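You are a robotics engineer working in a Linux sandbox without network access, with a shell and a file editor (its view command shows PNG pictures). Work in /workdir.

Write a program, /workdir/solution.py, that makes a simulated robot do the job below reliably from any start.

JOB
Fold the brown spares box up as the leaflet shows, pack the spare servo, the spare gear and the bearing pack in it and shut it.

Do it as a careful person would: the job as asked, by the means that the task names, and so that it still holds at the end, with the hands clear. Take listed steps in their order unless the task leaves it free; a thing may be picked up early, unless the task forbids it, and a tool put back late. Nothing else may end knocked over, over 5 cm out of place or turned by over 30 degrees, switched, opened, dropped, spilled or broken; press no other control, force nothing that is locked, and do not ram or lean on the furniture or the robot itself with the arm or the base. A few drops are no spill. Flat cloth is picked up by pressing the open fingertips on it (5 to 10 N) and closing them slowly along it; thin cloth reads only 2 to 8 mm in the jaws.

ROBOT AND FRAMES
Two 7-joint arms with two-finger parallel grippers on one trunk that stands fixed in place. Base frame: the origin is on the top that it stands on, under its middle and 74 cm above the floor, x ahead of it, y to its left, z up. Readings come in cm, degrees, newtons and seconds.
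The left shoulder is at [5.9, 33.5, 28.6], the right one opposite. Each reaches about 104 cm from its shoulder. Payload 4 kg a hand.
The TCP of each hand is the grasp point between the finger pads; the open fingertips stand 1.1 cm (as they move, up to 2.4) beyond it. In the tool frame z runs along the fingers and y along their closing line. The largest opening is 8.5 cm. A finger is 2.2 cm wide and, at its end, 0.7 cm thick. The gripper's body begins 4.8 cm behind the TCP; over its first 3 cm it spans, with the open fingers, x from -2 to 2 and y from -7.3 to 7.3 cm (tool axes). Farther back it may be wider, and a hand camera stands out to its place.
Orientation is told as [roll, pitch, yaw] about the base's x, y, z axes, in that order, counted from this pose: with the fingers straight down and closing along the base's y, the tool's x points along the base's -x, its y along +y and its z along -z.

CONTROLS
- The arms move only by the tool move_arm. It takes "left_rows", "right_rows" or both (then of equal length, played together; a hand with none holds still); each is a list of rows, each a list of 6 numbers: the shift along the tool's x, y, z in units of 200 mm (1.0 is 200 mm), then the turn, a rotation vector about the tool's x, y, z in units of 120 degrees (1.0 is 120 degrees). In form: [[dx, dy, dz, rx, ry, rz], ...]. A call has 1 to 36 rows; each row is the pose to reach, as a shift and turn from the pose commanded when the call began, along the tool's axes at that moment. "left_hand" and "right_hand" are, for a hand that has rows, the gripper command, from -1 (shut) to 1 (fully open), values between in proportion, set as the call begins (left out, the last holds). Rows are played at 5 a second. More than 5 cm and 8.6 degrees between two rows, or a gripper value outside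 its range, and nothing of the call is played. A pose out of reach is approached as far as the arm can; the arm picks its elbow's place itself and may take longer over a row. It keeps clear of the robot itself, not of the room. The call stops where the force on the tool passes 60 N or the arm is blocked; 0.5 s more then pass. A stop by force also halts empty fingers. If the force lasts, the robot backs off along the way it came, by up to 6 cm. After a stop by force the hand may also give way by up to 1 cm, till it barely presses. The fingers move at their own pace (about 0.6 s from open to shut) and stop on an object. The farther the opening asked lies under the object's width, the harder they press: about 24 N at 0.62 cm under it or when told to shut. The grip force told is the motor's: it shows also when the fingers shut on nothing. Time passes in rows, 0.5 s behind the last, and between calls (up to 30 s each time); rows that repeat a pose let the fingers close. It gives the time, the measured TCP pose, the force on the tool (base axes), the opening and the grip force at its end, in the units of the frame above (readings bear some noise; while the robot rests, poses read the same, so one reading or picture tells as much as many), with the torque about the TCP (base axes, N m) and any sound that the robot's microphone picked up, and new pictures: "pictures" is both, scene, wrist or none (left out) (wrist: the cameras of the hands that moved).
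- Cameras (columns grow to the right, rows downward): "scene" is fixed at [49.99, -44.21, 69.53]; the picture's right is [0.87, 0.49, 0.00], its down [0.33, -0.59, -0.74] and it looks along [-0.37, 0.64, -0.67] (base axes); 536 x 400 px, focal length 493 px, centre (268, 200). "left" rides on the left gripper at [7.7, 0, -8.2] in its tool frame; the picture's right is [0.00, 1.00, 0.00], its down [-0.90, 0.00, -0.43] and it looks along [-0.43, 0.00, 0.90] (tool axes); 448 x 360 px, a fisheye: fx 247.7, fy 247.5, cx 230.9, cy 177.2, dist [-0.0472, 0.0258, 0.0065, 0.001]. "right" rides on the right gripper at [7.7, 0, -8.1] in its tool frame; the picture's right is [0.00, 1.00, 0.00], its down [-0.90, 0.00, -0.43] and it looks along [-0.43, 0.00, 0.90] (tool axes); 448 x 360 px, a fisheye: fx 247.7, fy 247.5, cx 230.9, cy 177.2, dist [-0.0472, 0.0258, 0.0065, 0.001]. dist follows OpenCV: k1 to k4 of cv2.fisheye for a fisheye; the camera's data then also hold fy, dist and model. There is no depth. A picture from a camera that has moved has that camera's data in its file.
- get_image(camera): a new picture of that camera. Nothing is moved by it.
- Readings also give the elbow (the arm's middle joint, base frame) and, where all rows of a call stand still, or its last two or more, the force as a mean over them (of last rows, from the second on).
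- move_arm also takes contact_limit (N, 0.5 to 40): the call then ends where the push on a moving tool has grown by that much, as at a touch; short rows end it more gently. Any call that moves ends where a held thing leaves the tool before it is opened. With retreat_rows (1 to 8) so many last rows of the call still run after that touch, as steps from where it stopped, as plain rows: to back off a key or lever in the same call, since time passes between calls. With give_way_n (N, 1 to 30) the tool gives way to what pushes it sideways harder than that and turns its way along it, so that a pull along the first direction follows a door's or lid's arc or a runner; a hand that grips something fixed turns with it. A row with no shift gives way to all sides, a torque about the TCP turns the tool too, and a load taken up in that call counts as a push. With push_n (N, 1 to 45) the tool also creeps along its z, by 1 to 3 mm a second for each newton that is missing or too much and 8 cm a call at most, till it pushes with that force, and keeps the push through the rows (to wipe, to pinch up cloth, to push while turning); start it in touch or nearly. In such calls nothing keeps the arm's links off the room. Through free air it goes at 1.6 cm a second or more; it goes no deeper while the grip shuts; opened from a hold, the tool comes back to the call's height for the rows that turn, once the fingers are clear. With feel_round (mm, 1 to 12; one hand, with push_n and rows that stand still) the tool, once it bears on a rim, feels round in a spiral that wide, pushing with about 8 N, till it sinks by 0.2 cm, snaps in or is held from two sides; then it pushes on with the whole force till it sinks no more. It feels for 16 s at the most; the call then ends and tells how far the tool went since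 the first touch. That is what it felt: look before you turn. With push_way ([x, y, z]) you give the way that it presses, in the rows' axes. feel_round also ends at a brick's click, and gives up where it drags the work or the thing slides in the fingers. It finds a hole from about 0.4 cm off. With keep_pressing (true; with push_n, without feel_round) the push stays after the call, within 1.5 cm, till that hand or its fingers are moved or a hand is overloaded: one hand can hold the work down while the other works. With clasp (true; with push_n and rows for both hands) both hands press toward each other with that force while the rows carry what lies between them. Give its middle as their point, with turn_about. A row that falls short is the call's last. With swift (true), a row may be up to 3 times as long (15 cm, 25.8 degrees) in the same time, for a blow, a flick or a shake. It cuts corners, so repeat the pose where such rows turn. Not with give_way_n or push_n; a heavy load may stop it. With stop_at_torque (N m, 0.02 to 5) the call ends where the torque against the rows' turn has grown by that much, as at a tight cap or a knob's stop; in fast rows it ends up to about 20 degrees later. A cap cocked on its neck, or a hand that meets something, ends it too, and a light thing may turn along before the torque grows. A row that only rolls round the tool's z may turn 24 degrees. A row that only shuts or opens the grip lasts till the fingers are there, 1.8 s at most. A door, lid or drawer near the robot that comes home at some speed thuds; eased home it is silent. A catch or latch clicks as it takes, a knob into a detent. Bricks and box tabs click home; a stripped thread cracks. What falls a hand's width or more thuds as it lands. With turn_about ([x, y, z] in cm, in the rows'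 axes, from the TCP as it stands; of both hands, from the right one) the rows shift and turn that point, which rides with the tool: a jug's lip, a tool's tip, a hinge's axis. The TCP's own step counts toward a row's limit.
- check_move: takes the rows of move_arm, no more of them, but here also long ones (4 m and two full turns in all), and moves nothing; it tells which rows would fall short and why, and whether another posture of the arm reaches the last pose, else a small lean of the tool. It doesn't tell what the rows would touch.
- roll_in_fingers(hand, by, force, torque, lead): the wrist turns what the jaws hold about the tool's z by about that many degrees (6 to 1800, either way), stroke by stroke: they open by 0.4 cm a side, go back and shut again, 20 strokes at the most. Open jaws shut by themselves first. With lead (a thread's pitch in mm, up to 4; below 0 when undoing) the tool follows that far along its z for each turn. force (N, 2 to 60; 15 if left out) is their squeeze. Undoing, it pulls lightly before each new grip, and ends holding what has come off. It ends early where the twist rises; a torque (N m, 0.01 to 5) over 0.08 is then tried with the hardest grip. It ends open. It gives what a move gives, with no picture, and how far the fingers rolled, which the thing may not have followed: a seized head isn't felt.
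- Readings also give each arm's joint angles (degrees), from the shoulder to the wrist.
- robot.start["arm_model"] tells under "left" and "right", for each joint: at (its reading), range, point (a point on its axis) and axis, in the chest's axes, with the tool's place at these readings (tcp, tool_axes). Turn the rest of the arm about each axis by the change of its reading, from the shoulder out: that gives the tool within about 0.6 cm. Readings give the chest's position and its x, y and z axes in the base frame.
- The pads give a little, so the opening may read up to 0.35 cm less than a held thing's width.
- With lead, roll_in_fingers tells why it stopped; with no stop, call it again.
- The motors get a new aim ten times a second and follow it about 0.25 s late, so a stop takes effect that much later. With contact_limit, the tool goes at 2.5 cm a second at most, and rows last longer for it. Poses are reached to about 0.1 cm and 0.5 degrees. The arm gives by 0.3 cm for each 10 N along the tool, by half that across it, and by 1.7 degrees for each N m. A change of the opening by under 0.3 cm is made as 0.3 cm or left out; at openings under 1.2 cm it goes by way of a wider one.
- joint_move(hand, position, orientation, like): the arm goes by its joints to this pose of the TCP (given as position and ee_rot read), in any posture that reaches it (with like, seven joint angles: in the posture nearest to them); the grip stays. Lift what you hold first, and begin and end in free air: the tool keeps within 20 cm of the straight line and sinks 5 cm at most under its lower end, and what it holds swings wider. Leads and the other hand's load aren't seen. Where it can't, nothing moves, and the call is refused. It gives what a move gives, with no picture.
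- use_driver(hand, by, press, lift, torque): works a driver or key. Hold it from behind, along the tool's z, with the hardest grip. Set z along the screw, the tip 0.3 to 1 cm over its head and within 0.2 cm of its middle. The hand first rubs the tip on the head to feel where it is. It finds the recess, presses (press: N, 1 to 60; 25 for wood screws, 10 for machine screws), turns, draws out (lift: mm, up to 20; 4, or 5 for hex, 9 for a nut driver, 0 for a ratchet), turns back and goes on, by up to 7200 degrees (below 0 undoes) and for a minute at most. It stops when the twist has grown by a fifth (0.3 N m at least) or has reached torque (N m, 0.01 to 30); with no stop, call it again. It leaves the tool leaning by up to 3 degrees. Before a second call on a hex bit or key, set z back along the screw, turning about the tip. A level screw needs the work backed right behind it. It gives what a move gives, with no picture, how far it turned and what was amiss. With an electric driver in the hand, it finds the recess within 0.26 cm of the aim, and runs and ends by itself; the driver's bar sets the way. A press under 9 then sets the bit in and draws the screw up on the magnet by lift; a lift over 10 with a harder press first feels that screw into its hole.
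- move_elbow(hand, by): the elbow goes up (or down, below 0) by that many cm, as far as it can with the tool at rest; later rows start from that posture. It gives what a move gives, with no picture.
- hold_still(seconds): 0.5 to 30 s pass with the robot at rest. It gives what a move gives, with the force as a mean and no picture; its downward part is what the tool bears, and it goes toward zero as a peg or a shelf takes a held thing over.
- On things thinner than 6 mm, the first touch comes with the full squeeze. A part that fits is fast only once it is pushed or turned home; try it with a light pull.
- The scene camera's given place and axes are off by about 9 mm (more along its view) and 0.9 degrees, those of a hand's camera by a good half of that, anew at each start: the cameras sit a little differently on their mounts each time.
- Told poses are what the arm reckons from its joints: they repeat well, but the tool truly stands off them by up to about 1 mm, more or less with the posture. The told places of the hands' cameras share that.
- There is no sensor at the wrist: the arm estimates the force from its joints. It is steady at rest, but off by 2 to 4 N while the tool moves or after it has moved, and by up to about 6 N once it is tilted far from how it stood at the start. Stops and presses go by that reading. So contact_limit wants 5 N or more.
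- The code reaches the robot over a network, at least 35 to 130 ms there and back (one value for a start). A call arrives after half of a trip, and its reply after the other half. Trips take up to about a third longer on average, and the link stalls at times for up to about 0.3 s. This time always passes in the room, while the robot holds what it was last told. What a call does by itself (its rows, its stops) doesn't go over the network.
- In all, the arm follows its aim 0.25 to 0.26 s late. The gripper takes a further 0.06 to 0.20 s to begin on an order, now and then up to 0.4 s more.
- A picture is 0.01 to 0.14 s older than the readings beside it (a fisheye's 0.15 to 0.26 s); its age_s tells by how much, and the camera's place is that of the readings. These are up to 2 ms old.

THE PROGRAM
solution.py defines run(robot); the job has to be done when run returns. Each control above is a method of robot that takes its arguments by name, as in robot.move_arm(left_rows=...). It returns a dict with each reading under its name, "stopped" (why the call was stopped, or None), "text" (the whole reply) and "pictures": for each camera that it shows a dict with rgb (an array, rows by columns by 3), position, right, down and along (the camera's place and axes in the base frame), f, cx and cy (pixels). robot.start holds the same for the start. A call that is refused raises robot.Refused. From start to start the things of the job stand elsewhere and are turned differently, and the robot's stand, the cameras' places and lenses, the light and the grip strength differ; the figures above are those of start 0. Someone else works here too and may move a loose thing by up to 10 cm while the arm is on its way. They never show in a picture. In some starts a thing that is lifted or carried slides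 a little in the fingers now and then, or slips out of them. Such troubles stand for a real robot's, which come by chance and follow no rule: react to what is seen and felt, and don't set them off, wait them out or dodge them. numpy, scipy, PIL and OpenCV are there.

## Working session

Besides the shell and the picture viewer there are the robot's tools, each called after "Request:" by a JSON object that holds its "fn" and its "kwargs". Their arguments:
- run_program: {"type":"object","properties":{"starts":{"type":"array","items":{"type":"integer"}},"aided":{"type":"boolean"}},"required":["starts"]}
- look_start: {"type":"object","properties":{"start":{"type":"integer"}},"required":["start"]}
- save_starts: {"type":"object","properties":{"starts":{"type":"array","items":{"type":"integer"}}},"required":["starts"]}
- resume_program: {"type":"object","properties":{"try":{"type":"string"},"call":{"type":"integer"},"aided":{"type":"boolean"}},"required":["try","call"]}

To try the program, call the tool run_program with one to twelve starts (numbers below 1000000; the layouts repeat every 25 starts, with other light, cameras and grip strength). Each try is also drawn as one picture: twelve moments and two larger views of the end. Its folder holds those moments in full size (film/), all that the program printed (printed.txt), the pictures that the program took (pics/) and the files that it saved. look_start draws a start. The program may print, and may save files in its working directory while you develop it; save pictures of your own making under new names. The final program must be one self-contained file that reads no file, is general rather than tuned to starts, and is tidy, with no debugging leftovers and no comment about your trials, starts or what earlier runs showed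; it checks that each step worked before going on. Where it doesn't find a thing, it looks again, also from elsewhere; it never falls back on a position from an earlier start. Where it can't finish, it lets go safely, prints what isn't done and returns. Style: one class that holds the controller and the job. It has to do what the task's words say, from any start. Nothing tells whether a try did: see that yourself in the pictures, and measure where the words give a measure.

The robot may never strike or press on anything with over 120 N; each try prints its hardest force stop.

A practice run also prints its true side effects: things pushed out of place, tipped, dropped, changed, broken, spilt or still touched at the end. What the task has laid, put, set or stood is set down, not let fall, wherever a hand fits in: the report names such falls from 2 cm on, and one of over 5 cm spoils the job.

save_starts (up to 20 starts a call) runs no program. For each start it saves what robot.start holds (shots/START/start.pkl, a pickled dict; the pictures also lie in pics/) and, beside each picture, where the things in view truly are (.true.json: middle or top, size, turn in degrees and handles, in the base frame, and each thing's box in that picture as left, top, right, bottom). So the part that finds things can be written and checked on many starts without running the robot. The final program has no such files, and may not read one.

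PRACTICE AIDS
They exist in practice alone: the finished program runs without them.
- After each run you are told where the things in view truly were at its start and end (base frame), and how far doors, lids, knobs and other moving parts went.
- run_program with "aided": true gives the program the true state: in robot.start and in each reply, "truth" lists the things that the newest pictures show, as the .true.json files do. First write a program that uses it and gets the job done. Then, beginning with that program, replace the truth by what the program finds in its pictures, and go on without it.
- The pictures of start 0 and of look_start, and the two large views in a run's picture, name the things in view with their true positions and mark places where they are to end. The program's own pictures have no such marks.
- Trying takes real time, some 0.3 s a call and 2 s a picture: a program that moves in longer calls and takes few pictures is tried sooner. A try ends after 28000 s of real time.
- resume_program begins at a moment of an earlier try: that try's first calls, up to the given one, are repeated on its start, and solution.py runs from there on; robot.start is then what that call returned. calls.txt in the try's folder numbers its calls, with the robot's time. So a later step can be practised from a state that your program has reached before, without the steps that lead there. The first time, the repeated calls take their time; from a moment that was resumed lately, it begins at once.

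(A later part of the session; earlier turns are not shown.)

```bash
cd /workdir; cat src/f_job.py
```

```text
    # ----------------------------------------------------------------------------- moving things
    @staticmethod
    def has_moved(before, after, size=11.5, slack=2.0):
        """Whether two poses of a thing differ by over slack; a turn counts by what it does at a distance of size."""
        return np.abs(wrap(after - before)) @ [1.0, 1.0, np.radians(size)] > slack

    def tow(self, entry):
        """Slide the box one leg nearer to where an entry of the plan wants it."""
        stroke = tow_stroke(self.angles)
        pinch = bool(raised_sides(self.angles))
        goal = entry.pose if pinch else np.append(entry.pose[:2], self.pose[2])
        vias = [leg.poses[-1] for leg in entry.legs[:-1] if self.has_moved(self.pose, leg.poses[-1])]
        entry.legs = self.tow_legs(self.pose, goal, self.angles, stroke, vias)
        if entry.legs is None:
            self.make_plan()
            return
        self.clear_items()
        hand, index, poses = entry.legs[0].hand, entry.legs[0].index, entry.legs[0].poses
        places = to_world(poses, stroke.places[index, 1])
        turns = spin(Z, poses[:, 2]) @ stroke.turns[index, 1]
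        self.make_room(hand, places, turns)
        self.go(hand, to_world(self.pose, stroke.places[index, 0]), turns[0], opening=stroke.openings[0])
        stayed = self.look()
        if self.has_moved(poses[0], self.pose):
            return
        (over, down), (turn, _) = self.placed(self.pose, stroke, index)
        if not stayed:
            self.make_room(hand, places, turns)
            self.go(hand, over, turn, opening=stroke.openings[0])
        if pinch:
            self.follow(hand, [over, down], turn)
            self.grip(hand, 0.0)
            if 0.12 < self.opening(hand) < 0.8:
                self.follow(hand, places[1:], turns[1:], step=1.5)
                self.pose = self.pose_held(hand, stroke, index)
            self.release(hand, stroke.openings[0])
        else:
            way = np.append(poses[-1, :2] - self.pose[:2], 0.0)
            way *= min(1.0, 13.0 / np.linalg.norm(way))
            slip = 0.3 * way
            self.follow(hand, [over - slip / 2], turn)
            self.drag(hand, down - slip / 2, way + slip)
            self.pose = self.pose + way
        self.look()

    def stand_up(self):
        """Bring the box, which lies tipped back on its lid, down on its floor."""
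        stroke = righting_stroke(self.angles)
        costs = np.array([self.reach_costs(hand, self.pose, stroke)[0] for hand in HANDS])
        if costs.min() == np.inf:
            raise Unfinished("the box lies tipped back where no arm can stand it up")
        side, index = np.unravel_index(np.argmin(costs), costs.shape)
        hand, (places, turns) = HANDS[side], self.placed(self.pose, stroke, index)
        self.make_room(hand, places, turns)
        self.go(hand, places[0], turns[0], opening=stroke.openings[0])
        self.follow(hand, places[1:2], contact_limit=12.0)
        self.grip(hand, 0.0)
        if 0.12 < self.opening(hand) < 0.8:
            self.follow(hand, places[2:], turns[2:], step=0.5)
        self.release(hand, stroke.openings[0])

    def drag(self, hand, place, way, force=12.0, clearance=0.7):
        """Come down from a clearance, press on the flat blank or an item, and slide it along the table."""
        self.follow(hand, [place + clearance * Z])
        self.touch(hand, -(clearance + 1.0) * Z)
        shifts = np.linspace(0.0 * way, way, int(np.linalg.norm(way) / 0.65) + 2)
        self.push(hand, force, -Z, [*np.zeros((5, 3)), *shifts, way])
        self.let_go(hand)

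    def nudge(self, name, length=7.0):
        """Slide an item that no arm can grasp to where one can.  Returns False if that cannot be done either."""
        stroke, start = nudge_stroke(length), self.items[name]
        if min(self.grasp_costs(hand, name, start[None]).min() for hand in HANDS) < np.inf:
            return False
        ways = np.arange(0.0, 360.0, 15.0)
        frames, goals = start * [1, 1, 0] + ways[:, None] * Z, start + length * heading(ways)
        path = np.linspace(start, goals, 5, axis=1)[:, 2:] * [1, 1, 0] + ITEM_HEIGHT * Z
        room = np.minimum(self.room_distance(path), inside(self.table, path)).min(-1) - ITEM_RADIUS
        room = np.minimum(room, self.loose_gap((path, np.array([ITEM_RADIUS])), besides=name))
        tolls = np.min([self.grasp_costs(hand, name, goals).min(-1) for hand in HANDS], 0)
        tolls = np.minimum(tolls, 30.0) + shortfall(room, 3.0, -2.0)
        fingers = hand_balls(to_world(frames[:, None], stroke.places[:, 1]),
                             spin(Z, ways)[:, None] @ stroke.turns[:, 1])
        tolls = tolls[:, None] + shortfall(self.loose_gap(fingers, besides=name), 1.2, -0.4)
        costs = np.array([self.reach_costs(hand, frames, stroke) for hand in HANDS]) + tolls
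        if costs.min() == np.inf:
            return False
        side, way, index = np.unravel_index(np.argmin(costs), costs.shape)
        hand, ahead, (places, turns) = HANDS[side], heading(ways[way]), self.placed(frames[way], stroke, index)
        if self.hover(name, hand, places[0], turns[0], 0.0):
            places += (self.items[name] - start) * [1, 1, 0]
            if stroke.on_top[index]:
                self.drag(hand, places[1] - TOP_LEAD * ahead, length * ahead, force=8.0, clearance=4.0)
            else:
                self.follow(hand, places, contact_limit=10.0)
                self.shift(hand, 7.0 * Z - ahead)
            self.find_again(name)
        return True

    def find_again(self, name, cameras=CAMERAS):
        """Bring an item's pose up to date.  Returns whether the arms could stay where they are for that."""
        seen = self.see_item(name, self.views_of(self.shoot(cameras)), sought=True)
        if not seen:
            self.seek_item(name)
        return seen

    def hover(self, name, hand, position, turn, opening):
        """Take a hand over an item and look at it closely.  Returns whether it lies where it was thought to."""
        before = self.items[name]
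        self.go(hand, position, turn, opening)
        stayed = self.find_again(name, [hand])
        if self.has_moved(before, self.items[name], 5.0, slack=5.0 if name in self.tumbled else 2.0):
            return False
        if not stayed:
            self.go(hand, position, turn, opening)
        return True

    def pose_held(self, hand, stroke, index):
        """The box's pose, from that of the hand that pinches it."""
        position, turn = self.measured(hand)
        yaw = azimuth_of((turn @ stroke.turns[index, 1].T)[:, 0])
        return np.append((position - to_world([0, 0, yaw], stroke.places[index, 1]))[:2], yaw)

    def release(self, hand, opening):
        """Open the fingers and rise."""
        for _ in range(2):
            self.grip(hand, opening)
        self.shift(hand, 7.0 * Z)

    def carry(self, name, goals, tolls, height=0.0):
        """Pick an item up and set it down at the best of some poses.  Returns False if no arm can."""
        stroke = self.grasps[name]
        choice = self.choose_grasp(name, goals, tolls, height)
        if choice is None:
            return False
        hand, index, goal = choice
        width = stroke.widths[index]
        (over, down), (turn, _) = self.placed(self.items[name], stroke, index)
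        (above, set_down), (end_turn, _) = self.placed(goal, stroke, index)
        self.make_room(hand, np.array([over, down, above, set_down]), np.array([turn, turn, end_turn, end_turn]))
        if not self.hover(name, hand, over, turn, width + JAW_ROOM):
            return True
        (over, down), (turn, _) = self.placed(self.items[name], stroke, index)
        self.follow(hand, [over, down + 3.0 * Z], turn)
        self.touch(hand, -3.0 * Z, limit=10.0, step=0.5)
        self.grip(hand, 0.0)
        self.loads[hand] = name

        def holding():
            return 1.2 < self.opening(hand) < width + JAW_ROOM - 0.4

        if holding() and not self.shift(hand, over - down):
            try:
                self.go(hand, above + height * Z, end_turn)
            except Unfinished:
                if holding():
                    raise
        if holding():
            self.follow(hand, [self.position[hand] * [1, 1, 0] + (set_down[2] + height + 2.5) * Z])
        if holding():
            self.touch(hand, -2.6 * Z, limit=8.0, step=0.3)
        self.slipped = self.slipped - {name} if holding() else self.slipped | {name}
        self.tumbled |= self.slipped
        self.items[name] = goal + (self.position[hand] - set_down) * [1, 1, 0]
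        self.release(hand, max(self.opening(hand), width) + 1.4)
        self.loads[hand] = None
        if name in self.slipped:
            self.find_again(name)
        else:
            self.see_item(name, self.views_of(self.shoot()))
        return True

    def clear_items(self):
        """Move the items that lie where the box or the hands will have to go."""
        for name in ITEMS:
            for _ in range(5):
                if name in self.packed or self.in_the_way(self.items[name][None])[0] <= 0:
                    break
                spots = self.free_spots(name)
                tolls = 0.1 * np.linalg.norm(spots[:, :2] - self.items[name][:2], axis=-1)
                if not (self.carry(name, spots, tolls) or self.nudge(name)):
                    break

    def pack(self, name):
        """Put an item on its place on the box's floor; one that has slipped in is taken up and set down anew."""
        def within(x, y):
            return (np.abs(to_local(self.pose, self.items[name] * [1, 1, 0]))[:2] < [x, y]).all()

        for _ in range(10):
            if within(6.8, 4.6) and name not in self.slipped:
                break
            slot = to_world(self.pose, [*ITEMS[name].slot, 0.0])
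            if not self.carry(name, slot + np.arange(0.0, 360.0, 30.0)[:, None] * Z, np.zeros(12), CARD):
                spots = self.free_spots(name)
                reach = np.max([self.grasp_costs(hand, name, spots).min(-1) for hand in HANDS], 0)
                if not (self.carry(name, spots, reach) or self.nudge(name)):
                    self.seek_item(name)
        if not within(8.5, 6.5):
            raise Unfinished(f"the {name} could not be packed")
        self.packed.append(name)

    # ---------------------------------------------------------------------------------- folding
    def reach_station(self):
        """Get the box to where the next step can be done.  Returns the working hand and both variants."""
        for _ in range(14):
            if self.angles.get("floor"):
                self.stand_up()
                self.look()
                continue
            self.clear_items()
            entry = self.plan[0]
            cost, *choice = self.assign(self.pose, entry.name)
            cost += self.step_room(self.pose, entry.name, self.angles)[0]
            off = np.linalg.norm(self.pose[:2] - entry.pose[:2])
            if cost < max(entry.cost + 2.5, FAIR_COST) and off < 3.0:
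                entry.legs = []
                return choice
            if off < 0.7 and (abs(wrap(self.pose[2] - entry.pose[2])) < 2.0 or not raised_sides(self.angles)):
                self.make_plan()
            else:
                self.tow(entry)
        raise Unfinished("the box could not be moved to where the arms reach it")

    def bring_hands(self, hand, i, k):
        """Bring both hands over their places for the next step.  Returns whether they got there."""
        step = self.steps[self.plan[0].name]
        moves = [(arm, *(part[0] for part in self.placed(self.pose, stroke, index)), stroke.openings[0])
                 for arm, stroke, index in ((OTHER[hand], step.hold, k), (hand, step.work, i))]
        if self.arm_gap(*moves[0]) < 2.0:
            moves.reverse()
        try:
            self.go(*moves[0])
            self.travel(*moves[1])
        except Unfinished:
            for arm in HANDS:
                self.park(arm)
            return False
        return True

    def engage(self):
        """Get the box and both hands ready for the next step.  Returns the working hand and both variants."""
        for _ in range(4):
            choice = self.reach_station()
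            if self.bring_hands(*choice):
                before, stayed = self.pose, self.look()
                if not self.has_moved(before, self.pose) and (stayed or self.bring_hands(*choice)):
                    return choice
        raise Unfinished("the hands could not be brought to the box")

    def overbend(self, hand, seconds):
        """Make up for the arm's give at the end of a swing, and stay there while the crease sets."""
        goal = self.position[hand]
        for _ in range(2):
            lag = goal - self.measured(hand)[0]
            if np.linalg.norm(lag) > 0.12 and np.linalg.norm(self.force(hand)) < 20.0:
                self.shift(hand, lag * min(1.0, 0.7 / np.linalg.norm(lag)))
        self.wait(seconds)

    def feel_edge(self, hand, place, outward, force):
        """Slide the fingers along the table until they bear on a flat panel's edge.  Returns whether they do."""
        self.follow(hand, [place - 0.15 * Z], step=0.25)
        rest, way = self.force(hand) @ outward, EDGE_GAP - 0.3
        while (place - self.measured(hand)[0]) @ outward < EDGE_GAP + 1.5:
            if self.shift(hand, -way * outward, step=0.2):
                break
            missing = force - (self.force(hand) @ outward - rest)
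            if missing < 1.0:
                return True
            way = np.clip(0.035 * missing, 0.12, 0.4)
        return False

    def swing_panel(self, name, hand, places, attempt):
        """Crease a panel or an ear, then let it spring back under the fingers.  Returns whether it was swung."""
        swing = np.array([state[name] for state in self.steps[name].work.states])
        outward = spin(Z, self.pose[2]) @ PANELS[name][2]
        if self.follow(hand, [places[1] + 0.8 * Z * (name in CREASES)], contact_limit=12.0):
            return False
        flat = name in CREASES and self.angles.get(name, 0.0) < 12.0
        if flat and self.feel_edge(hand, places[1], outward, 14.0 + 2.0 * min(attempt, 3)):
            places = places + ((self.measured(hand)[0] - places[1]) @ outward + EDGE_GAP) * outward
            places += np.outer(np.interp(swing, [20, 70], [1.0, 0.0]), self.position[hand] - places[2])
            stopped = self.follow(hand, places[3:12], step=0.2) or self.follow(hand, places[12:])
        else:
            stopped = self.follow(hand, places[1:])
        if stopped and np.linalg.norm(self.position[hand] - places[-1]) > 2.0:
            return False
        self.overbend(hand, {"inner wall": 3.0, "lid flap": 0.5}.get(name, 15.0))
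        self.follow(hand, places[swing > 0.4 * swing[-1]][::-2])
        self.shift(hand, (1.5 * outward if name in CREASES else 0.0) + 0.5 * Z)
        return True

    def raise_front_wall(self, hand, places):
        """Swing the front wall up by the inner wall.  Returns whether the fingers had hold of that."""
        if self.follow(hand, places[1:2], contact_limit=12.0):
            return False
        self.grip(hand, 0.0)
        pinched = self.opening(hand) > 0.12
        if pinched:
            self.follow(hand, places[2:])
            self.wait(5.0)
            self.follow(hand, places[-1:-8:-1])
        for _ in range(2):
            self.grip(hand, 4.0)
        return pinched

    def rub_down(self, hand, lean):
        """Keep the fingers flat against the inner wall and draw it down, by friction and by the step above the pads."""
        frame = spin(Z, self.pose[2])
        for _ in range(36):
            _, squeeze, press = self.force(hand) @ frame
            position, turn = self.measured(hand)
            _, y, z = to_local(self.pose, position + TIP * turn[:, 2])
            if press > (38.0 if self.clicked else 42.0) or z < 0.9 or y < -7.6:
                return
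            skew = np.clip(0.7 * (np.degrees(-turn[:, 2] @ frame[:, 1]) - lean), -1.0, 1.0)
            step = [0.0, np.clip(0.04 * (squeeze - 21.0), -0.3, 0.1), -0.28 * (squeeze > 17.0 or press > 8.0)]
            if self.shift(hand, frame @ step, turns=spin(frame @ X, skew) @ self.turn[hand], step=0.11):
                return

    def roll_over(self, hand, places):
        """Push the front wall up and take the fingers down inside it.  Returns whether they got there.

        The inner wall may land on the ears' tips; it slides off as the fingers go on toward the front.
        """
        if self.follow(hand, places[:2]) or self.follow(hand, places[2:6], step=0.5, contact_limit=20.0):
            return False
        for x, y, z in places[6:]:
            lowest = self.position[hand][2] - (48.0 - self.force(hand)[2]) / 28.0
            self.follow(hand, [(x, y, max(z, lowest))], step=0.15)
        self.angles["inner wall"] = max(self.angles["inner wall"], 55.0)
        return self.measured(hand)[0][2] < places[-1, 2] + 1.5

    def level_ridge(self, hand, place):
        """Press down the strip that joins the front wall to the latched inner wall, so that it lies level."""
        self.follow(hand, [np.append(spot[:2], 6.5 + TIP) for spot in (self.position[hand], place)])
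        if self.touch(hand, -2.0 * Z):
            self.push(hand, 44.0, -Z, np.zeros((24, 3)))
        self.let_go(hand, rise=1.0)

    def latch_inner_wall(self, hand):
        """Roll the inner wall over the ears and rub it down.  Returns whether its tabs clicked home."""
        frame, turn = spin(Z, self.pose[2]), self.turn[hand]
        places = to_world(self.pose, on_tips((frame.T @ turn)[None], roll_path(self.angles)[0])[0])
        self.clicked = False
        if self.roll_over(hand, places):
            self.angles.update(UNLATCHED)
            for lean in (0.0, 1.0, -0.7):
                self.rub_down(hand, lean)
                if self.clicked:
                    break
                self.shift(hand, (places[-1] - self.position[hand]) * Z, step=0.2)
            at_wall = self.measured(hand)[0]
            self.follow(hand, [at_wall + 0.3 * Z], step=0.3)
            self.follow(hand, [self.position[hand] + frame @ [0.0, 1.5, 0.3]], turn, step=0.5)
            if self.clicked:
                self.level_ridge(hand, at_wall - frame @ Y)
        return self.clicked

    def raise_back_wall(self, hand, places):
        """Swing the back wall up with the lid.  Returns whether the hand went all the way."""
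        stopped = self.follow(hand, places[1:3], step=1.0) or self.follow(hand, places[3:])
        if not stopped:
            self.wait(15.0)
            self.follow(hand, places[:12:-1])
        self.shift(hand, spin(Z, self.pose[2]) @ [0.0, 3.0, 3.0])
        return not stopped

    def shut_lid(self, rear, paths):
        """Shut the lid with both hands.  Returns whether its flap went in and it went down."""
        front, phases, frame = OTHER[rear], self.steps["lid"].work.phases, spin(Z, self.pose[2])

        def part(hand, phase, step, **options):
            places, turns = paths[hand]
            return self.follow(hand, places[phases == phase] + drift, turns[phases == phase], step=step, **options)

        drift = self.take_hold(front, paths[front][0][1], frame @ BRACE, 35.0)
        if drift is None:
            self.let_go(front, -frame @ BRACE)
            return False
        self.pose = self.pose + drift
        part(rear, "push", 2.0)
        self.let_go(front, -frame @ BRACE, 0.2)
        part(front, "unbrace", 2.0)
        part(front, "reach", 4.0)
        part(front, "take", 0.5)
        part(rear, "stop", 3.0)
        tucked = not part(front, "tuck", 0.3, contact_limit=18.0)
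        part(front, "leave", 0.15)
        part(front, "over", 2.0)
        shut = tucked and not part(front, "press", 0.2, contact_limit=20.0)
        if shut:
            self.wait(15.0)
        self.shift(front, 3.0 * Z, step=0.3)
        self.shift(rear, frame @ [0.0, 2.0, 0.0], step=0.3)
        self.shift(front, 7.0 * Z)
        self.shift(rear, 10.0 * Z)
        return shut

    def fold_held(self, name, hand, paths, attempt):
        """Fold with one hand while the other holds the box down.  Returns whether the stroke went through."""
        for arm, (places, turns) in paths.items():
            self.follow(arm, places[:1], turns[:1])
        holder, spots = OTHER[hand], paths[OTHER[hand]][0]
        way_down = spots[spots[:, 2] > spots[-1, 2] + 2.0]
        self.follow(holder, way_down, step=1.0)
        drift = self.take_hold(holder, spots[-1], -Z, 45.0 if name == "wall top" else 38.0)
        through = False
        if drift is not None:
            self.pose, places = self.pose + drift, paths[hand][0] + drift
            if name == "front wall":
                through = self.raise_front_wall(hand, places)
            elif name == "wall top":
                through = self.latch_inner_wall(hand)
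            elif name == "back wall":
                through = self.raise_back_wall(hand, places)
            else:
                through = self.swing_panel(name, hand, places, attempt)
            height = max(self.position[hand][2] + 4.0, places[0, 2], 9.5)
            self.follow(hand, [np.append(place[:2], height) for place in (self.position[hand], places[0])])
        self.let_go(holder, rise=0.5)
        self.follow(holder, [*way_down[::-1], way_down[0] + 2.0 * Z], step=1.0)
        return through

    def fold_next(self, attempt):
        """Try the next step of the plan once.  Returns its name and whether it worked."""
        hand, i, k = self.engage()
        name = self.plan[0].name
        step = self.steps[name]
        paths = {hand: self.placed(self.pose, step.work, i), OTHER[hand]: self.placed(self.pose, step.hold, k)}
        step.work.cost[i] += 1.5                # another try had better go about it differently
        step.hold.cost[k] += 1.0
        through = self.shut_lid(hand, paths) if name == "lid" else self.fold_held(name, hand, paths, attempt)
        if "wing" in name:
            self.angles["floor"] = self.angles["back wall"]
            self.stand_up()
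        return name, self.check_step(name, through)

    def check_step(self, name, through):
        """See whether a step has worked; look again closely unless its stroke went through and it seems so."""
        def enough():
            return all(self.angles[crease] >= least for crease, least in ENOUGH[name].items())

        before = self.angles
        self.look(name, through)
        if not (through and enough()):
            likely, shots = through or enough(), self.close_shots(name)
            self.angles = before
            self.look(name, likely, shots)
        if enough():
            self.angles.update({crease: angle for crease, angle in OUTCOME[name].items() if crease not in ENOUGH[name]})
        return enough()

    # ---------------------------------------------------------------------------------- the job
    def do_job(self):
        """Look round, plan, and work through the plan."""
        self.survey()
        self.make_plan()
        self.reach_station()
        self.study_blank()
        self.do_steps()

    def do_steps(self):
        """Fold step by step, trying each up to six times, and pack the items before the lid is shut."""
        attempt = 0
        while self.plan:
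            if self.plan[0].name == "lid":
                self.reach_station()
                for name in ITEMS:
                    if name not in self.packed:
                        self.pack(name)
            name, worked = self.fold_next(attempt)
            attempt = 0 if worked else attempt + 1
            if worked:
                self.done.append(self.plan.pop(0).name)
            elif attempt == 6:
                raise Unfinished(f"the {name} did not stay folded")
        for hand in HANDS:
            self.park(hand)
```

```bash
cd /workdir; cat src/e_see.py; cat src/b_vision.py
```

```text
    # ----------------------------------------------------------------------------------- seeing
    def robot_balls(self):
        return [np.concatenate(part) for part in zip(post_balls(), *map(self.standing_balls, HANDS))]

    def shoot(self, cameras=CAMERAS):
        """Pictures with the arms at rest, each with where the robot's parts were."""
        self.wait(0.5)
        balls = self.robot_balls()
        return [(camera, self.robot.get_image(camera=camera)["pictures"][camera], balls) for camera in cameras]

    def views_of(self, shots):
        return [make_view(camera, picture, self.gains[camera], self.mounts[camera], balls)
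                for camera, picture, balls in shots]

    def peek(self, hand, spot, height, earlier):
        """Take a hand's camera over a spot, turned unlike the earlier times, which it adds to."""
        stroke = view_stroke(height)
        pose = np.array([spot[0], spot[1], 0.0])
        places, turns = self.placed(pose, stroke, slice(None))
        cost = self.reach_costs(hand, pose, stroke)[0]
        cost += shortfall(self.loose_gap(hand_balls(places[:, 0], turns[:, 0])), 4.0, 2.0)
        for turn in earlier:
            cost += 6.0 * np.maximum(turns[:, 0, :, 0] @ turn[:, 0], 0.0)
        best = np.argmin(cost)
        if cost[best] == np.inf:
            return []
        earlier.append(turns[best, 0])
        try:
            self.go(hand, places[best, 0], turns[best, 0])
        except Unfinished:
            return []
        return self.shoot([hand])

    def lookouts(self, spot):
        """Pictures from one high place after another, those near a spot first."""
        spots = GROUND[::22, ::22].reshape(-1, 3)
        spots = spots[inside(self.table, spots) > 0]
        for place in spots[np.argsort(np.linalg.norm(spots[:, :2] - spot[:2], axis=-1))]:
            for hand in sorted(HANDS, key=lambda hand: abs(np.linalg.norm(place - SHOULDER[hand]) - 50.0)):
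                shots = self.peek(hand, place, 30.0, [])
                if shots:
                    yield shots
                    break

    def survey(self):
        """Find the table, the leaflet, the blank and the items from high up."""
        shots = [(camera, picture, self.robot_balls()) for camera, picture in self.robot.start["pictures"].items()]
        for hand in HANDS:
            self.follow(hand, [self.position[hand] + 6.0 * Z, self.perch(hand)[0]])
        shots += self.shoot(HANDS)
        for twist in (0.0, 50.0, -50.0):
            for hand in HANDS:
                self.take_posture(hand, *self.perch(hand, twist))
            shots += self.shoot()
            for camera in CAMERAS:
                self.gains[camera] = colour_gains([picture for name, picture, _ in shots if name == camera])
            views = self.views_of(shots)
            if self.map_room(views):
                break
        else:
            raise Unfinished("the table was not seen")
        self.pose = locate_box(views, self.table, {}).pose
        more = self.lookouts(self.pose)
        while not self.calibrate(views):
            shots = next(more, None)
            if shots is None:
                raise Unfinished("the blank was not found")
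            views += self.views_of(shots)
            self.pose = locate_box(views, self.table, {}).pose
        self.map_room(views)                    # once more, now that the cameras' errors are known
        for name in ITEMS:
            if not self.see_item(name, views):
                self.seek_item(name)

    def map_room(self, views):
        """Note where the table, the walls and the leaflet are.  Returns whether the views show the table."""
        table = find_table(views)
        if table is None:
            return False
        walls = find_walls(views, table)
        self.table, self.room = table, room_distances(find_leaflet(views, table, walls), walls)
        return True

    def calibrate(self, views):
        """Fit the flat blank together with the errors of the cameras' mounts.  Returns whether that worked."""
        for view in views:
            if view.camera == "scene":
                aim_mount(view, self.pose)
        fit = fit_box(views, self.pose, {}, {}, tune=True)
        if is_sound(fit):
            self.pose = fit.pose
            self.mounts.update({view.camera: view.mount for view in views})
        for view in views:
            view.mount = self.mounts[view.camera]
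        return is_sound(fit)

    def study_blank(self):
        """Look at the flat blank closely from several sides, to know both hand cameras well."""
        shots = []
        for hand in HANDS:
            earlier = []
            for spot, height in (((0, -8, 0), 16.0), ((0, 14, 0), 18.0), ((0, 2, 0), 22.0)):
                shots += self.peek(hand, to_world(self.pose, spot), height, earlier)
        shots += self.shoot(["scene"])
        self.calibrate(self.views_of(shots))

    def see_item(self, name, views, sought=False):
        """Note where the views show an item, if it is sought also less clearly.  Returns whether they show it."""
        found, old = list(sightings(views, name, self.table)), self.items.get(name)
        if sought and not found and name == "spare servo" and name in self.tumbled:
            found = list(sightings(views, name, self.table, loosely=True, plain=True))
        if sought and not found:
            found = list(sightings(views, name, self.table, loosely=True))
        if not found:
            return False
        near = [(pose, doubt) for pose, doubt in found if old is not None and np.linalg.norm(pose[:2] - old[:2]) < 12.0]
        pose, doubt = min(near or found, key=lambda sighting: sighting[1])
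        if old is None or sought or doubt < 0.25 or np.linalg.norm(pose[:2] - old[:2]) > 1.0 + 3.0 * doubt:
            yaw = 0.0 if old is None else old[2]
            pose[2] = 0.0 if name == "spare gear" else yaw + wrap(2 * (pose[2] - yaw)) / 2
            self.items[name] = pose
        return True

    def seek_item(self, name):
        """Look for an item from other places, the second time round as one that may have tumbled."""
        for _ in range(2):
            for shots in self.lookouts(self.items.get(name, np.zeros(3))):
                if self.see_item(name, self.views_of(shots), sought=True):
                    return
            self.tumbled.add(name)
        raise Unfinished(f"the {name} was not found")

    def close_shots(self, name):
        """Pictures of a crease from above, one from either side of it."""
        _, crease, outward, _ = PANELS[name]
        shots = []
        for offset in (-6.0, 6.0):
            spot = to_world(self.pose, on_panel(self.angles, name, *crease) + offset * outward)
            hands = sorted(HANDS, key=lambda hand: np.linalg.norm(spot - self.position[hand]))
            tries = (self.peek(hand, spot, height, []) for height in (17.0, 28.0) for hand in hands)
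            shots += next(filter(None, tries), [])
        return shots + self.shoot(["scene"])

    def look(self, step=None, likely=True, shots=None):
        """Bring the box's pose up to date and, after a step that is likely to have worked or not, its creases.

        Returns whether the arms could stay where they are for that.
        """
        guesses = [{**self.angles, **OUTCOME[step]}, self.angles][::1 if likely else -1] if step else [self.angles]
        if self.angles.get("floor"):            # the box has been tipped back, and may still be
            guesses = [{**guess, "floor": slope} for slope in (0.0, self.angles["floor"]) for guess in guesses]
        names = list(ENOUGH.get(step, ()))
        views, more = self.views_of(shots or self.shoot()), self.lookouts(self.pose)
        for peeks in range(5):
            for searching in (False, True):
                fit = read_box(views, guesses, names, self.pose, self.table if searching else None)
                if is_sound(fit):
                    self.pose, self.angles = fit.pose, fit.angles
                    for name in ITEMS:
                        self.see_item(name, views)
                    return not peeks
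            views = views[-3:] + self.views_of(next(more, []))
        raise Unfinished("the box was lost from sight")


# --------------------------------------------------------------------------------------- vision
def chroma(rgb):
    """Brightness, and the shares of red over green and of green over blue."""
    light = rgb.sum(-1) + 20.0
    return light, (rgb[..., 0] - rgb[..., 1]) / light, (rgb[..., 1] - rgb[..., 2]) / light


def colour_gains(pictures):
    """The gains that take a camera's colour cast out, judged by the teal table top."""
    rgb = np.concatenate([picture["rgb"].reshape(-1, 3) for picture in pictures]).astype(float)
    light, warm, yellow = chroma(rgb)
    teal = (warm < -0.07) & (yellow > -0.03) & (yellow < 0.08) & (light > 120)
    if teal.sum() < 2000:
        return np.ones(3)
    gains = TABLE_COLOUR / np.median(rgb[teal], 0)
    return (gains / gains[1]) ** [0.5, 1.0, 1.0]


def make_view(camera, picture, gains, mount, robot_balls):
    """A picture with its camera's data and its pixels sorted by colour, without the robot's own parts."""
    rgb = cv2.GaussianBlur((picture["rgb"] * gains).astype(np.float32), (0, 0), 0.7)
    view = SimpleNamespace(
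        camera=camera, mount=mount, redness=rgb[..., 0] - rgb[..., 1], size=np.array(rgb.shape[1::-1]),
        position=np.array(picture["position"], float), axes=np.array([picture[k] for k in ("right", "down", "along")]),
        focal=np.array([picture["f"], picture.get("fy", picture["f"])]),
        centre=np.array([picture["cx"], picture["cy"]]),
        dist=np.array(picture["dist"]) if picture.get("model") == "fisheye" else None)
    hidden = np.zeros(rgb.shape[:2], np.uint8)
    for centre, radius in zip(*robot_balls):
        sight = centre - view.position
        if sight @ view.axes[2] > 0.3 * np.linalg.norm(sight) and np.linalg.norm(sight) > 1.5 * radius:
            across = unit(np.cross(sight, view.axes[0]))
            rim = centre + 1.1 * radius * spin(unit(sight), np.arange(0.0, 360.0, 30.0)) @ across
            cv2.fillConvexPoly(hidden, np.clip(project(view, rim), -2e3, 2e3).astype(np.int32), 1)
    view.hidden = hidden > 0
    light, warm, yellow = view.chroma = chroma(rgb)
    colours = {"card": (warm > 0.03) & (warm < 0.17) & (yellow > 0.06) & (yellow < 0.19) & (light > 90),
               "paper": (warm > -0.02) & (warm < 0.12) & (yellow > 0.0) & (yellow < 0.18) & (light > 200)}
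    view.colours = {name: mask & ~view.hidden for name, mask in colours.items()}
    view.colours.update({"table": (warm < -0.04) & (yellow > -0.01) & (yellow < 0.07) & (light > 70),
                         "spare servo": (yellow < -0.03) & (warm < 0.01) & (light > 130),
                         "spare gear": (warm > 0.2) & (yellow < 0.12) & (light > 70),
                         "bearing pack": (yellow > 0.21) & (warm > 0.02) & (warm < 0.25) & (light > 110)})
    # Card and robot in deep shade take on the items' hues, but not as vividly.
    view.vivid = {"spare servo": (light > 185) & (warm < -0.012), "spare gear": warm > 0.25,
                  "bearing pack": yellow > 0.245}
    view.shade = np.log(light)
    return view


def camera_frame(view):
    """The camera's place and axes, with the error of its mount taken out."""
    turn = Rotation.from_rotvec(view.mount[3:], degrees=True).as_matrix()
    return view.position + view.mount[:3] @ view.axes, turn @ view.axes


def lens_stretch(dist, angle):
    return 1.0 + angle ** 2 * np.polyval(dist[::-1], angle ** 2)


def project(view, points):
    """The pixels at which points show."""
    position, axes = camera_frame(view)
    local = (points - position) @ axes.T
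    if view.dist is None:
        scale = 1.0 / np.maximum(local[..., 2], 1e-3)
    else:
        radius = np.maximum(np.hypot(local[..., 0], local[..., 1]), 1e-9)
        angle = np.minimum(np.arctan2(radius, local[..., 2]), 1.4)
        scale = angle * lens_stretch(view.dist, angle) / radius
    return view.centre + view.focal * local[..., :2] * scale[..., None]


def unproject(view, pixels, height):
    """Where the rays of pixels meet a level plane; far away if they do not."""
    position, axes = camera_frame(view)
    flat = (pixels - view.centre) / view.focal
    depth = np.ones(flat.shape[:-1])
    if view.dist is not None:
        angle = radius = np.maximum(np.linalg.norm(flat, axis=-1), 1e-9)
        for _ in range(5):
            angle = radius / lens_stretch(view.dist, angle)
        depth = radius / np.tan(angle)
    rays = np.concatenate([flat, depth[..., None]], -1) @ axes
    return position + rays * ((height - position[2]) / np.minimum(rays[..., 2], -1e-3))[..., None]


def sample(image, pixels):
    """An image's values at pixels; zero outside it."""
    pixels = np.clip(pixels, -9.0, 9e3)
    return map_coordinates(image.astype(np.float32), [pixels[..., 1], pixels[..., 0]], order=1)


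def inside(polygon, points):
    """How far points lie inside a convex, anticlockwise polygon."""
    along = unit(np.roll(polygon, -1, 0) - polygon)
    offset = points[..., None, :2] - polygon
    return (along[:, 0] * offset[..., 1] - along[:, 1] * offset[..., 0]).min(-1)


def find_table(views):
    """The corners of the table top, anticlockwise."""
    bare = np.zeros(GROUND.shape[:2], np.uint8)
    for view in views:
        seen = cv2.erode(view.colours["table"].astype(np.uint8), np.ones((3, 3), np.uint8))
        near = np.linalg.norm(GROUND - view.position, axis=-1) < 2.5 * view.position[2]
        bare |= (sample(seen, project(view, GROUND)) > 0.9) & near
    bare = cv2.morphologyEx(bare, cv2.MORPH_OPEN, np.ones((5, 5), np.uint8))
    count, labels, stats, _ = cv2.connectedComponentsWithStats(bare)
    large = [n for n in range(1, count) if stats[n, cv2.CC_STAT_AREA] > 200]
    if not large:
        return None
    corners = cv2.boxPoints(cv2.minAreaRect(GROUND[np.isin(labels, large)][:, :2].astype(np.float32))).astype(float)
    return corners if inside(corners, corners.mean(0)) > 0 else corners[::-1]


def over_table(view, table):
    """The pixels that would show the table if nothing stood on it."""
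    return inside(table, unproject(view, np.stack(np.meshgrid(*map(np.arange, view.size)), -1), 0.0)) > 1.0


def search(views, evidence, points, weights, allowed, yaws):
    """Slide a set of weighted points over the table.  Returns poses that the evidence favours, best first."""
    rows, columns = np.nonzero(allowed)
    low, high = np.array([rows.min(), columns.min()]), np.array([rows.max(), columns.max()]) + 1
    reach = int(np.linalg.norm(points[:, :2], axis=1).max()) + 2
    ground = GROUND[0, 0] + np.stack(np.meshgrid(*[np.arange(a - reach, b + reach) for a, b in zip(low, high)], [0.0],
                                                 indexing="ij"), -1)[:, :, 0]
    levels = np.round(points[:, 2])
    maps = {}
    for z in np.unique(levels):
        votes = np.array([sample(image, project(view, ground + z * Z)) for view, image in zip(views, evidence)])
< truncated lines 299-391 >
... near=None):
    """The box's likeliest poses, anywhere on the table or within some way of a pose."""
    within, beyond = (folded((0, 0, 0), angles, RIM_PANEL, RIM_POINT + step * RIM_OUTWARD)[::2] for step in (-0.7, 1.5))
    beyond = beyond[(beyond[:, 2] < 1.0) & (cdist(beyond[:, :2], within[:, :2]).min(1) > 2.0)]
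    beyond = beyond[(np.abs(beyond[:, 0]) > 10.0) | (np.abs(beyond[:, 1]) > 8.0)]
    evidence = [(view.colours["card"] & over_table(view, table)) - 1.5 * view.colours["table"] for view in views]
    allowed, yaws = inside(table, GROUND) > 2, np.arange(-180.0, 180.0, 4.0)
    if near is not None:
        allowed &= np.linalg.norm(GROUND[..., :2] - near[:2], axis=-1) < 16
        yaws = near[2] + np.arange(-45.0, 46.0, 3.0)
    weights = [1.0] * len(within) + [-1.0] * len(beyond)
    return search(views, evidence, np.concatenate([within, beyond]), weights, allowed, yaws)


def silhouette(view, pose, angles):
    """The box's edges that this view shows against the background: panels, flat points, pixels, normals."""
    faces = np.array([0.0, CARD])[:, None, None] * Z
    edge, within, ahead = (project(view, folded(pose, angles, RIM_PANEL, RIM_POINT + step + faces))
                           for step in (0.0, -0.3 * RIM_OUTWARD, 0.1 * np.cross(Z, RIM_OUTWARD)))
    normals = unit((ahead - edge)[0, :, ::-1] * [1, -1])
    normals *= np.sign(((edge - within)[0] * normals).sum(-1))[:, None]
    upper = ((edge[1] - edge[0]) * normals).sum(-1) > 0
    pixels = np.where(upper[:, None], edge[1], edge[0])
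    mask = np.zeros(view.size[::-1], np.uint8)
    for n, (_, _, _, outline) in enumerate(PANELS.values()):
        corners = np.array([[x, y, CARD / 2] for x, y in outline])
        loop = np.linspace(corners, np.roll(corners, -1, 0), 6, axis=1).reshape(-1, 3)
        loop = project(view, folded(pose, angles, np.full(len(loop), n), loop))
        cv2.fillPoly(mask, [np.round(np.clip(loop, -2e3, 2e3) * 8).astype(np.int32)], 1, shift=3)
    covered = sample(mask, pixels + np.array([2.0, 3.5, 5.0])[:, None, None] * normals).max(0) > 0.5
    keep = ~covered & (pixels > 4).all(-1) & (pixels < view.size - 5).all(-1)
    return RIM_PANEL[keep], (RIM_POINT + upper[:, None] * CARD * Z)[keep], pixels[keep], normals[keep]


def match_edges(view, pose, angles, reach):
    """Look along each silhouette normal, within reach cm, for the step from card to table.

    Returns the edges for which one was found, with the pixels found, and how many edges are
    at odds with the picture: they have the table on both sides or nowhere near.
    """
    panels, points, pixels, normals = silhouette(view, pose, angles)
    scale = view.focal[0] / np.linalg.norm(folded(pose, angles, panels, points) - view.position, axis=-1)
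    span = np.maximum(reach * scale, 2.0)
    steps = np.arange(-np.ceil(span.max(initial=2.0)) - 4, np.ceil(span.max(initial=2.0)) + 4.1, 0.5)
    line = pixels[:, None] + steps[:, None] * normals[:, None]
    redness = sample(view.redness, line)
    card, table = (sample(view.colours[name], line) for name in ("card", "table"))
    slope = np.roll(redness, 2, 1) - np.roll(redness, -2, 1)
    valid = (np.roll(card, 6, 1) > 0.5) & (np.roll(table, -6, 1) > 0.5) & (np.abs(steps) <= span[:, None])
    valid &= (slope >= np.roll(slope, 1, 1)) & (slope >= np.roll(slope, -1, 1)) & (slope > 6)
    at = np.argmin(np.where(valid, np.abs(steps), 1e3), axis=1)
    found, rows = valid.any(1), np.arange(len(at))
    before, peak, after = (slope[rows, (at + k) % len(steps)] for k in (-1, 0, 1))
    offset = steps[at] + 0.25 * (before - after) / np.minimum(before - 2 * peak + after, -1e-6)
    middle = len(steps) // 2
    missing = ~found & (table[:, middle - 8:middle - 3].min(1) > 0.5)
    return (panels[found], points[found], (pixels + offset[:, None] * normals)[found], normals[found]), panels[missing]


def aim_mount(view, pose):
    """A first guess at a far camera's mount: the turn that brings the flat blank's outline onto its picture."""
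    view.mount = np.zeros(6)
    _, _, pixels, normals = silhouette(view, pose, {})
    turns = np.stack(np.meshgrid(*[np.arange(-3.0, 3.05, 0.1)] * 2), -1).reshape(-1, 2)
    pixels = pixels + (np.radians(turns[:, ::-1]) * [1, -1] * view.focal)[:, None]
    table = view.colours["table"]
    score = sum((sample(table, pixels + step * normals) - sample(table, pixels - step * normals)).sum(-1)
                for step in (1.5, 3.0))
    view.mount[3:5] = turns[np.argmax(score - 2.0 * dot(turns, turns))]


def fit_box(views, pose, angles, free, reaches=(1.5, 0.8, 0.4, 0.3), tune=False):
    """Fit the box's pose and its free creases (name -> how far each may be off) to the views' edges.

    With tune, the errors of the cameras' mounts are fitted too, and left in the views.
    """
    mounts = {view.camera: view.mount for view in views} if tune else {}
    cameras = list(mounts)
    start = np.concatenate([pose, [angles.get(name, 0.0) for name in free], np.zeros(6 * len(cameras))])
    leeway = np.concatenate([[5.0, 5.0, 15.0], list(free.values()), *(MOUNT_ERROR[camera] for camera in cameras)])

    def unpack(values):
        for view in views if tune else ():
            view.mount = values[3 + len(free):].reshape(-1, 6)[cameras.index(view.camera)]
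        return values[:3], {**angles, **dict(zip(free, values[3:]))}

    def errors(values):
        state = unpack(values)
        edges = [((project(view, folded(*state, panels, points)) - pixels) * normals).sum(-1)
                 for view, ((panels, points, pixels, normals), _) in zip(views, matches)]
        return np.concatenate([*edges, 2.0 * (values - start) / leeway])

    values = np.concatenate([start[:3 + len(free)], *mounts.values()])
    for reach in reaches:
        matches = [match_edges(view, *unpack(values), reach) for view in views]
        result = least_squares(errors, values, loss="soft_l1", f_scale=max(0.7, 3.0 * reach), x_scale=leeway,
                               max_nfev=8)
        values = result.x
    pose, angles = unpack(values)
    doubt = 2.0 * np.sqrt(np.diag(np.linalg.inv(result.jac.T @ result.jac)))
    found = np.bincount(np.concatenate([edges[0] for edges, _ in matches]), minlength=len(PANELS))
    missing = np.bincount(np.concatenate([panels for _, panels in matches]), minlength=len(PANELS))
    return SimpleNamespace(pose=pose, angles=angles, found=dict(zip(PANELS, found)), missing=dict(zip(PANELS, missing)),
                           doubt=dict(zip(["x", "y", "yaw", *free], doubt)), error=np.median(np.abs(result.fun)))


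def merit(fit):
    return sum(fit.found.values()) - 2 * sum(fit.missing.values())


def is_sound(fit):
    """Whether a fit rests on enough edges, with few against it."""
    found, missing = sum(fit.found.values()), sum(fit.missing.values())
    return found > 60 and missing < 0.15 * found and max(fit.doubt["x"], fit.doubt["y"]) < 0.3


def locate_box(views, table, angles, near=None):
    """Search for the box, and fit the likeliest of its poses."""
    fits = (fit_box(views, pose, angles, {}, reaches=(1.5, 0.8)) for pose in search_box(views, table, angles, near)[:3])
    return fit_box(views, max(fits, key=merit).pose, angles, {})


def in_sight(view, pose, angles, points):
    """Whether no panel stands between the camera and each point."""
    eye, local = to_local(pose, view.position), to_local(pose, points)
    clear = np.ones(len(points), bool)
    for name, (rot, shift) in fold(angles).items():
        a, b = ((place - shift) @ rot - CARD / 2 * Z for place in (local, eye))
        hit = (a + (b - a) * (a[:, 2] / (a[:, 2] - b[2]))[:, None])[:, :2]
        within = (hit > np.min(PANELS[name][3], 0)) & (hit < np.max(PANELS[name][3], 0))
        clear &= ~(within.all(1) & (a[:, 2] * np.sign(b[2]) < -0.1))
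    return clear


def likeness(views, pose, angles):
    """How well a state of the box fits: its cut edges and folds show as lines, and its panels not as table."""
    marked = np.array([angles.get(name, 0.0) > 30 for name in PANELS] + [True])[RIM_CREASE]
    edge, ahead, within, above = (folded(pose, angles, RIM_PANEL, RIM_POINT + CARD / 2 * Z + step)
                                  for step in (0.0, 0.1 * np.cross(Z, RIM_OUTWARD), -0.6 * RIM_OUTWARD, Z))
    score = 0.0
    for view in views:
        pixels = project(view, edge)
        normals = unit((project(view, ahead) - pixels)[:, ::-1] * [1, -1])
        span = 0.5 + CARD * view.focal[0] / np.linalg.norm(edge - view.position, axis=-1)
        line = pixels + np.linspace(-1, 1, 9)[:, None, None] * span[:, None] * normals
        seen = marked & (sample(~view.hidden, line).min(0) > 0.9) & in_sight(view, pose, angles, edge)
        contrast = np.minimum(np.ptp(sample(view.shade, line), axis=0) / 0.2, 1.0)
        # The edge of a panel that is seen edge-on shares its line with the crease.
        facing = np.where(RIM_CREASE < 0, np.abs(dot(above - edge, unit(edge - view.position))), 1.0)
        bare = sample(view.colours["table"], project(view, within))
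        score += 2.0 * (seen * np.minimum(contrast - 0.6, 1.5 * facing) - bare).sum()
    return score


def read_creases(views, pose, guess, names):
    """Turn the named creases one by one to where they fit best; unseen ones stay as guessed."""
    angles = dict(guess)
    for name in names + names[:-1]:
        trials = np.arange(-44.0 if "ear" in name else -6.0, 125.0, 2.0)
        scores = np.array([likeness(views, pose, {**angles, name: a}) for a in trials])
        scores -= 0.25 * np.minimum(np.abs(trials - guess.get(name, 0.0)), 30.0)
        angles[name] = float(trials[np.argmax(np.convolve(scores - scores.min(), [1, 2, 3, 2, 1], "same"))])
    return angles


def read_box(views, guesses, names, near, table=None):
    """The box's likeliest state, from guesses at its creases; with the table given, its pose is searched for."""
    fits = []
    for guess in guesses:
        pose = near if table is None else locate_box(views, table, guess, near).pose
        for _ in range(4):
            fit = fit_box(views, pose, guess, {})
            if np.abs(fit.pose - pose) @ [1.0, 1.0, 0.2] < 0.6:
                break
            pose = fit.pose
        if names:
            fit = fit_box(views, fit.pose, read_creases(views, fit.pose, guess, names), dict.fromkeys(names, 3.0))
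        fits.append(fit)
    return max(fits, key=lambda fit: likeness(views, fit.pose, fit.angles) + 8.0 * (fit is fits[0]))


def item_corners(name, plain):
    """The corners of the coloured part of an item, or of all of a servo that is plain, without its label."""
    length, width, heights = ITEMS[name].patch
    if name == "spare gear":
        ring = heading(np.arange(0.0, 360.0, 15.0))[:, :2] * length / 2
    elif plain:
        ring, heights = _mirrored(SERVO_OUTLINE), [0.0, ITEM_HEIGHT]
    else:
        ring = _mirrored([(length / 2, -width / 2), (length / 2, width / 2)])
    return np.array([[x, y, z] for z in heights for x, y in ring])


def patches(view, name, plain):
    """The outlines of the patches that have an item's colour; those of a plain servo are dark and not teal."""
    light, warm, _ = view.chroma
    masks = [view.colours[name]]
    if plain:
        masks = [(light < level * np.where(warm > -0.04, 1.0, 0.6)) & ~view.hidden for level in DARK_LEVELS]
    for mask in masks:
        closed = cv2.morphologyEx(mask.astype(np.uint8), cv2.MORPH_CLOSE, np.ones((3, 3), np.uint8))
        yield from (contour for contour in cv2.findContours(closed, cv2.RETR_LIST, cv2.CHAIN_APPROX_NONE)[0]
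                    if len(contour) > 5 and cv2.contourArea(contour, oriented=True) <= 0)


def stands_out(view, name, plain, contour):
    """Whether a patch is more than shaded card or a shadow: vivid or, for a plain servo, grey or black."""
    blob = cv2.drawContours(np.zeros(view.hidden.shape, np.uint8), [contour], 0, 1, -1)
    if not plain:
        return view.vivid[name][(blob > 0) & view.colours[name]].mean() >= 0.35
    light, warm, yellow = view.chroma
    near, far = (cv2.dilate(blob, np.ones((size, size), np.uint8)) for size in (3, 9))
    inner, ring = blob > 0, (far > near) & ~view.hidden
    hollow = cv2.contourArea(contour) < 0.75 * cv2.contourArea(cv2.convexHull(contour))
    if hollow or not ring.any() or (view.colours["table"] | view.colours["card"])[ring].mean() < 0.4:
        return False
    contrast = np.percentile(light[ring], 30) / np.percentile(light[inner], 70)
    grey = -0.07 < np.median(warm[inner]) < 0.15 and np.median(yellow[inner]) < 0.12
    on_table = view.colours["table"][ring].mean() > 0.8 and np.median(warm[inner]) > -0.03
    return contrast > 1.15 or on_table if grey else contrast > 1.6 and np.median(light[inner]) < 100


def sightings(views, name, table, loosely=False, plain=False):
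    """The poses in which the views show an item, each with how good it is in cm.

    Taken loosely, the item may lie any way up or partly under the robot.  A plain servo shows no label.
    """
    directions, corners = heading(np.arange(0.0, 360.0, 15.0))[:, :2], item_corners(name, plain)
    footprint, height = np.ptp(corners[:, :2], axis=0).prod(), corners[:, 2].max()
    for view in views:
        shrouded = cv2.dilate(view.hidden.astype(np.uint8), np.ones((5, 5), np.uint8))
        for contour in patches(view, name, plain):
            pixels = contour[:, 0].astype(float)
            top = unproject(view, pixels, height)
            distance = np.linalg.norm(top.mean(0) - view.position)
            area = cv2.contourArea(cv2.convexHull(top[:, :2].astype(np.float32))) / footprint
            cut = pixels.min() < 1 or (pixels > view.size - 2).any()
            covered = sample(shrouded, pixels).mean() > 0.2 + 0.25 * loosely
            astray = distance > 2.6 * (view.position[2] - 1.0) or inside(table, top.mean(0)) < -1.0 * loosely
            if cut or covered or astray or not 0.4 < area < 3.0 or not stands_out(view, name, plain, contour):
                continue
            extent = (pixels @ directions.T).max(0)
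            bounded = sample(shrouded, pixels[(pixels @ directions.T).argmax(0)]) < 0.5
            scale = view.focal[0] / distance

            def errors(values):
                beyond = (project(view, to_world(values[:3], corners)) @ directions.T).max(0) + values[3] - extent
                return np.append(np.where(bounded | (beyond < 0), 1.0, 0.1) * beyond, values[3])

            result = min((least_squares(errors, [*top.mean(0)[:2], yaw, 0.0], x_scale=[1, 1, 20, 1], max_nfev=15)
                          for yaw in range(0, 360 if plain else 180, 60)), key=lambda r: r.cost)
            misfit = np.sqrt(np.mean(result.fun ** 2))
            doubt = (misfit + (1.5 if view.camera == "scene" else 0.8)) / scale / max(bounded.mean(), 0.1)
            if doubt < 0.8 if loosely else misfit < 0.7 + 0.12 * scale:
                yield result.x[:3], doubt
```

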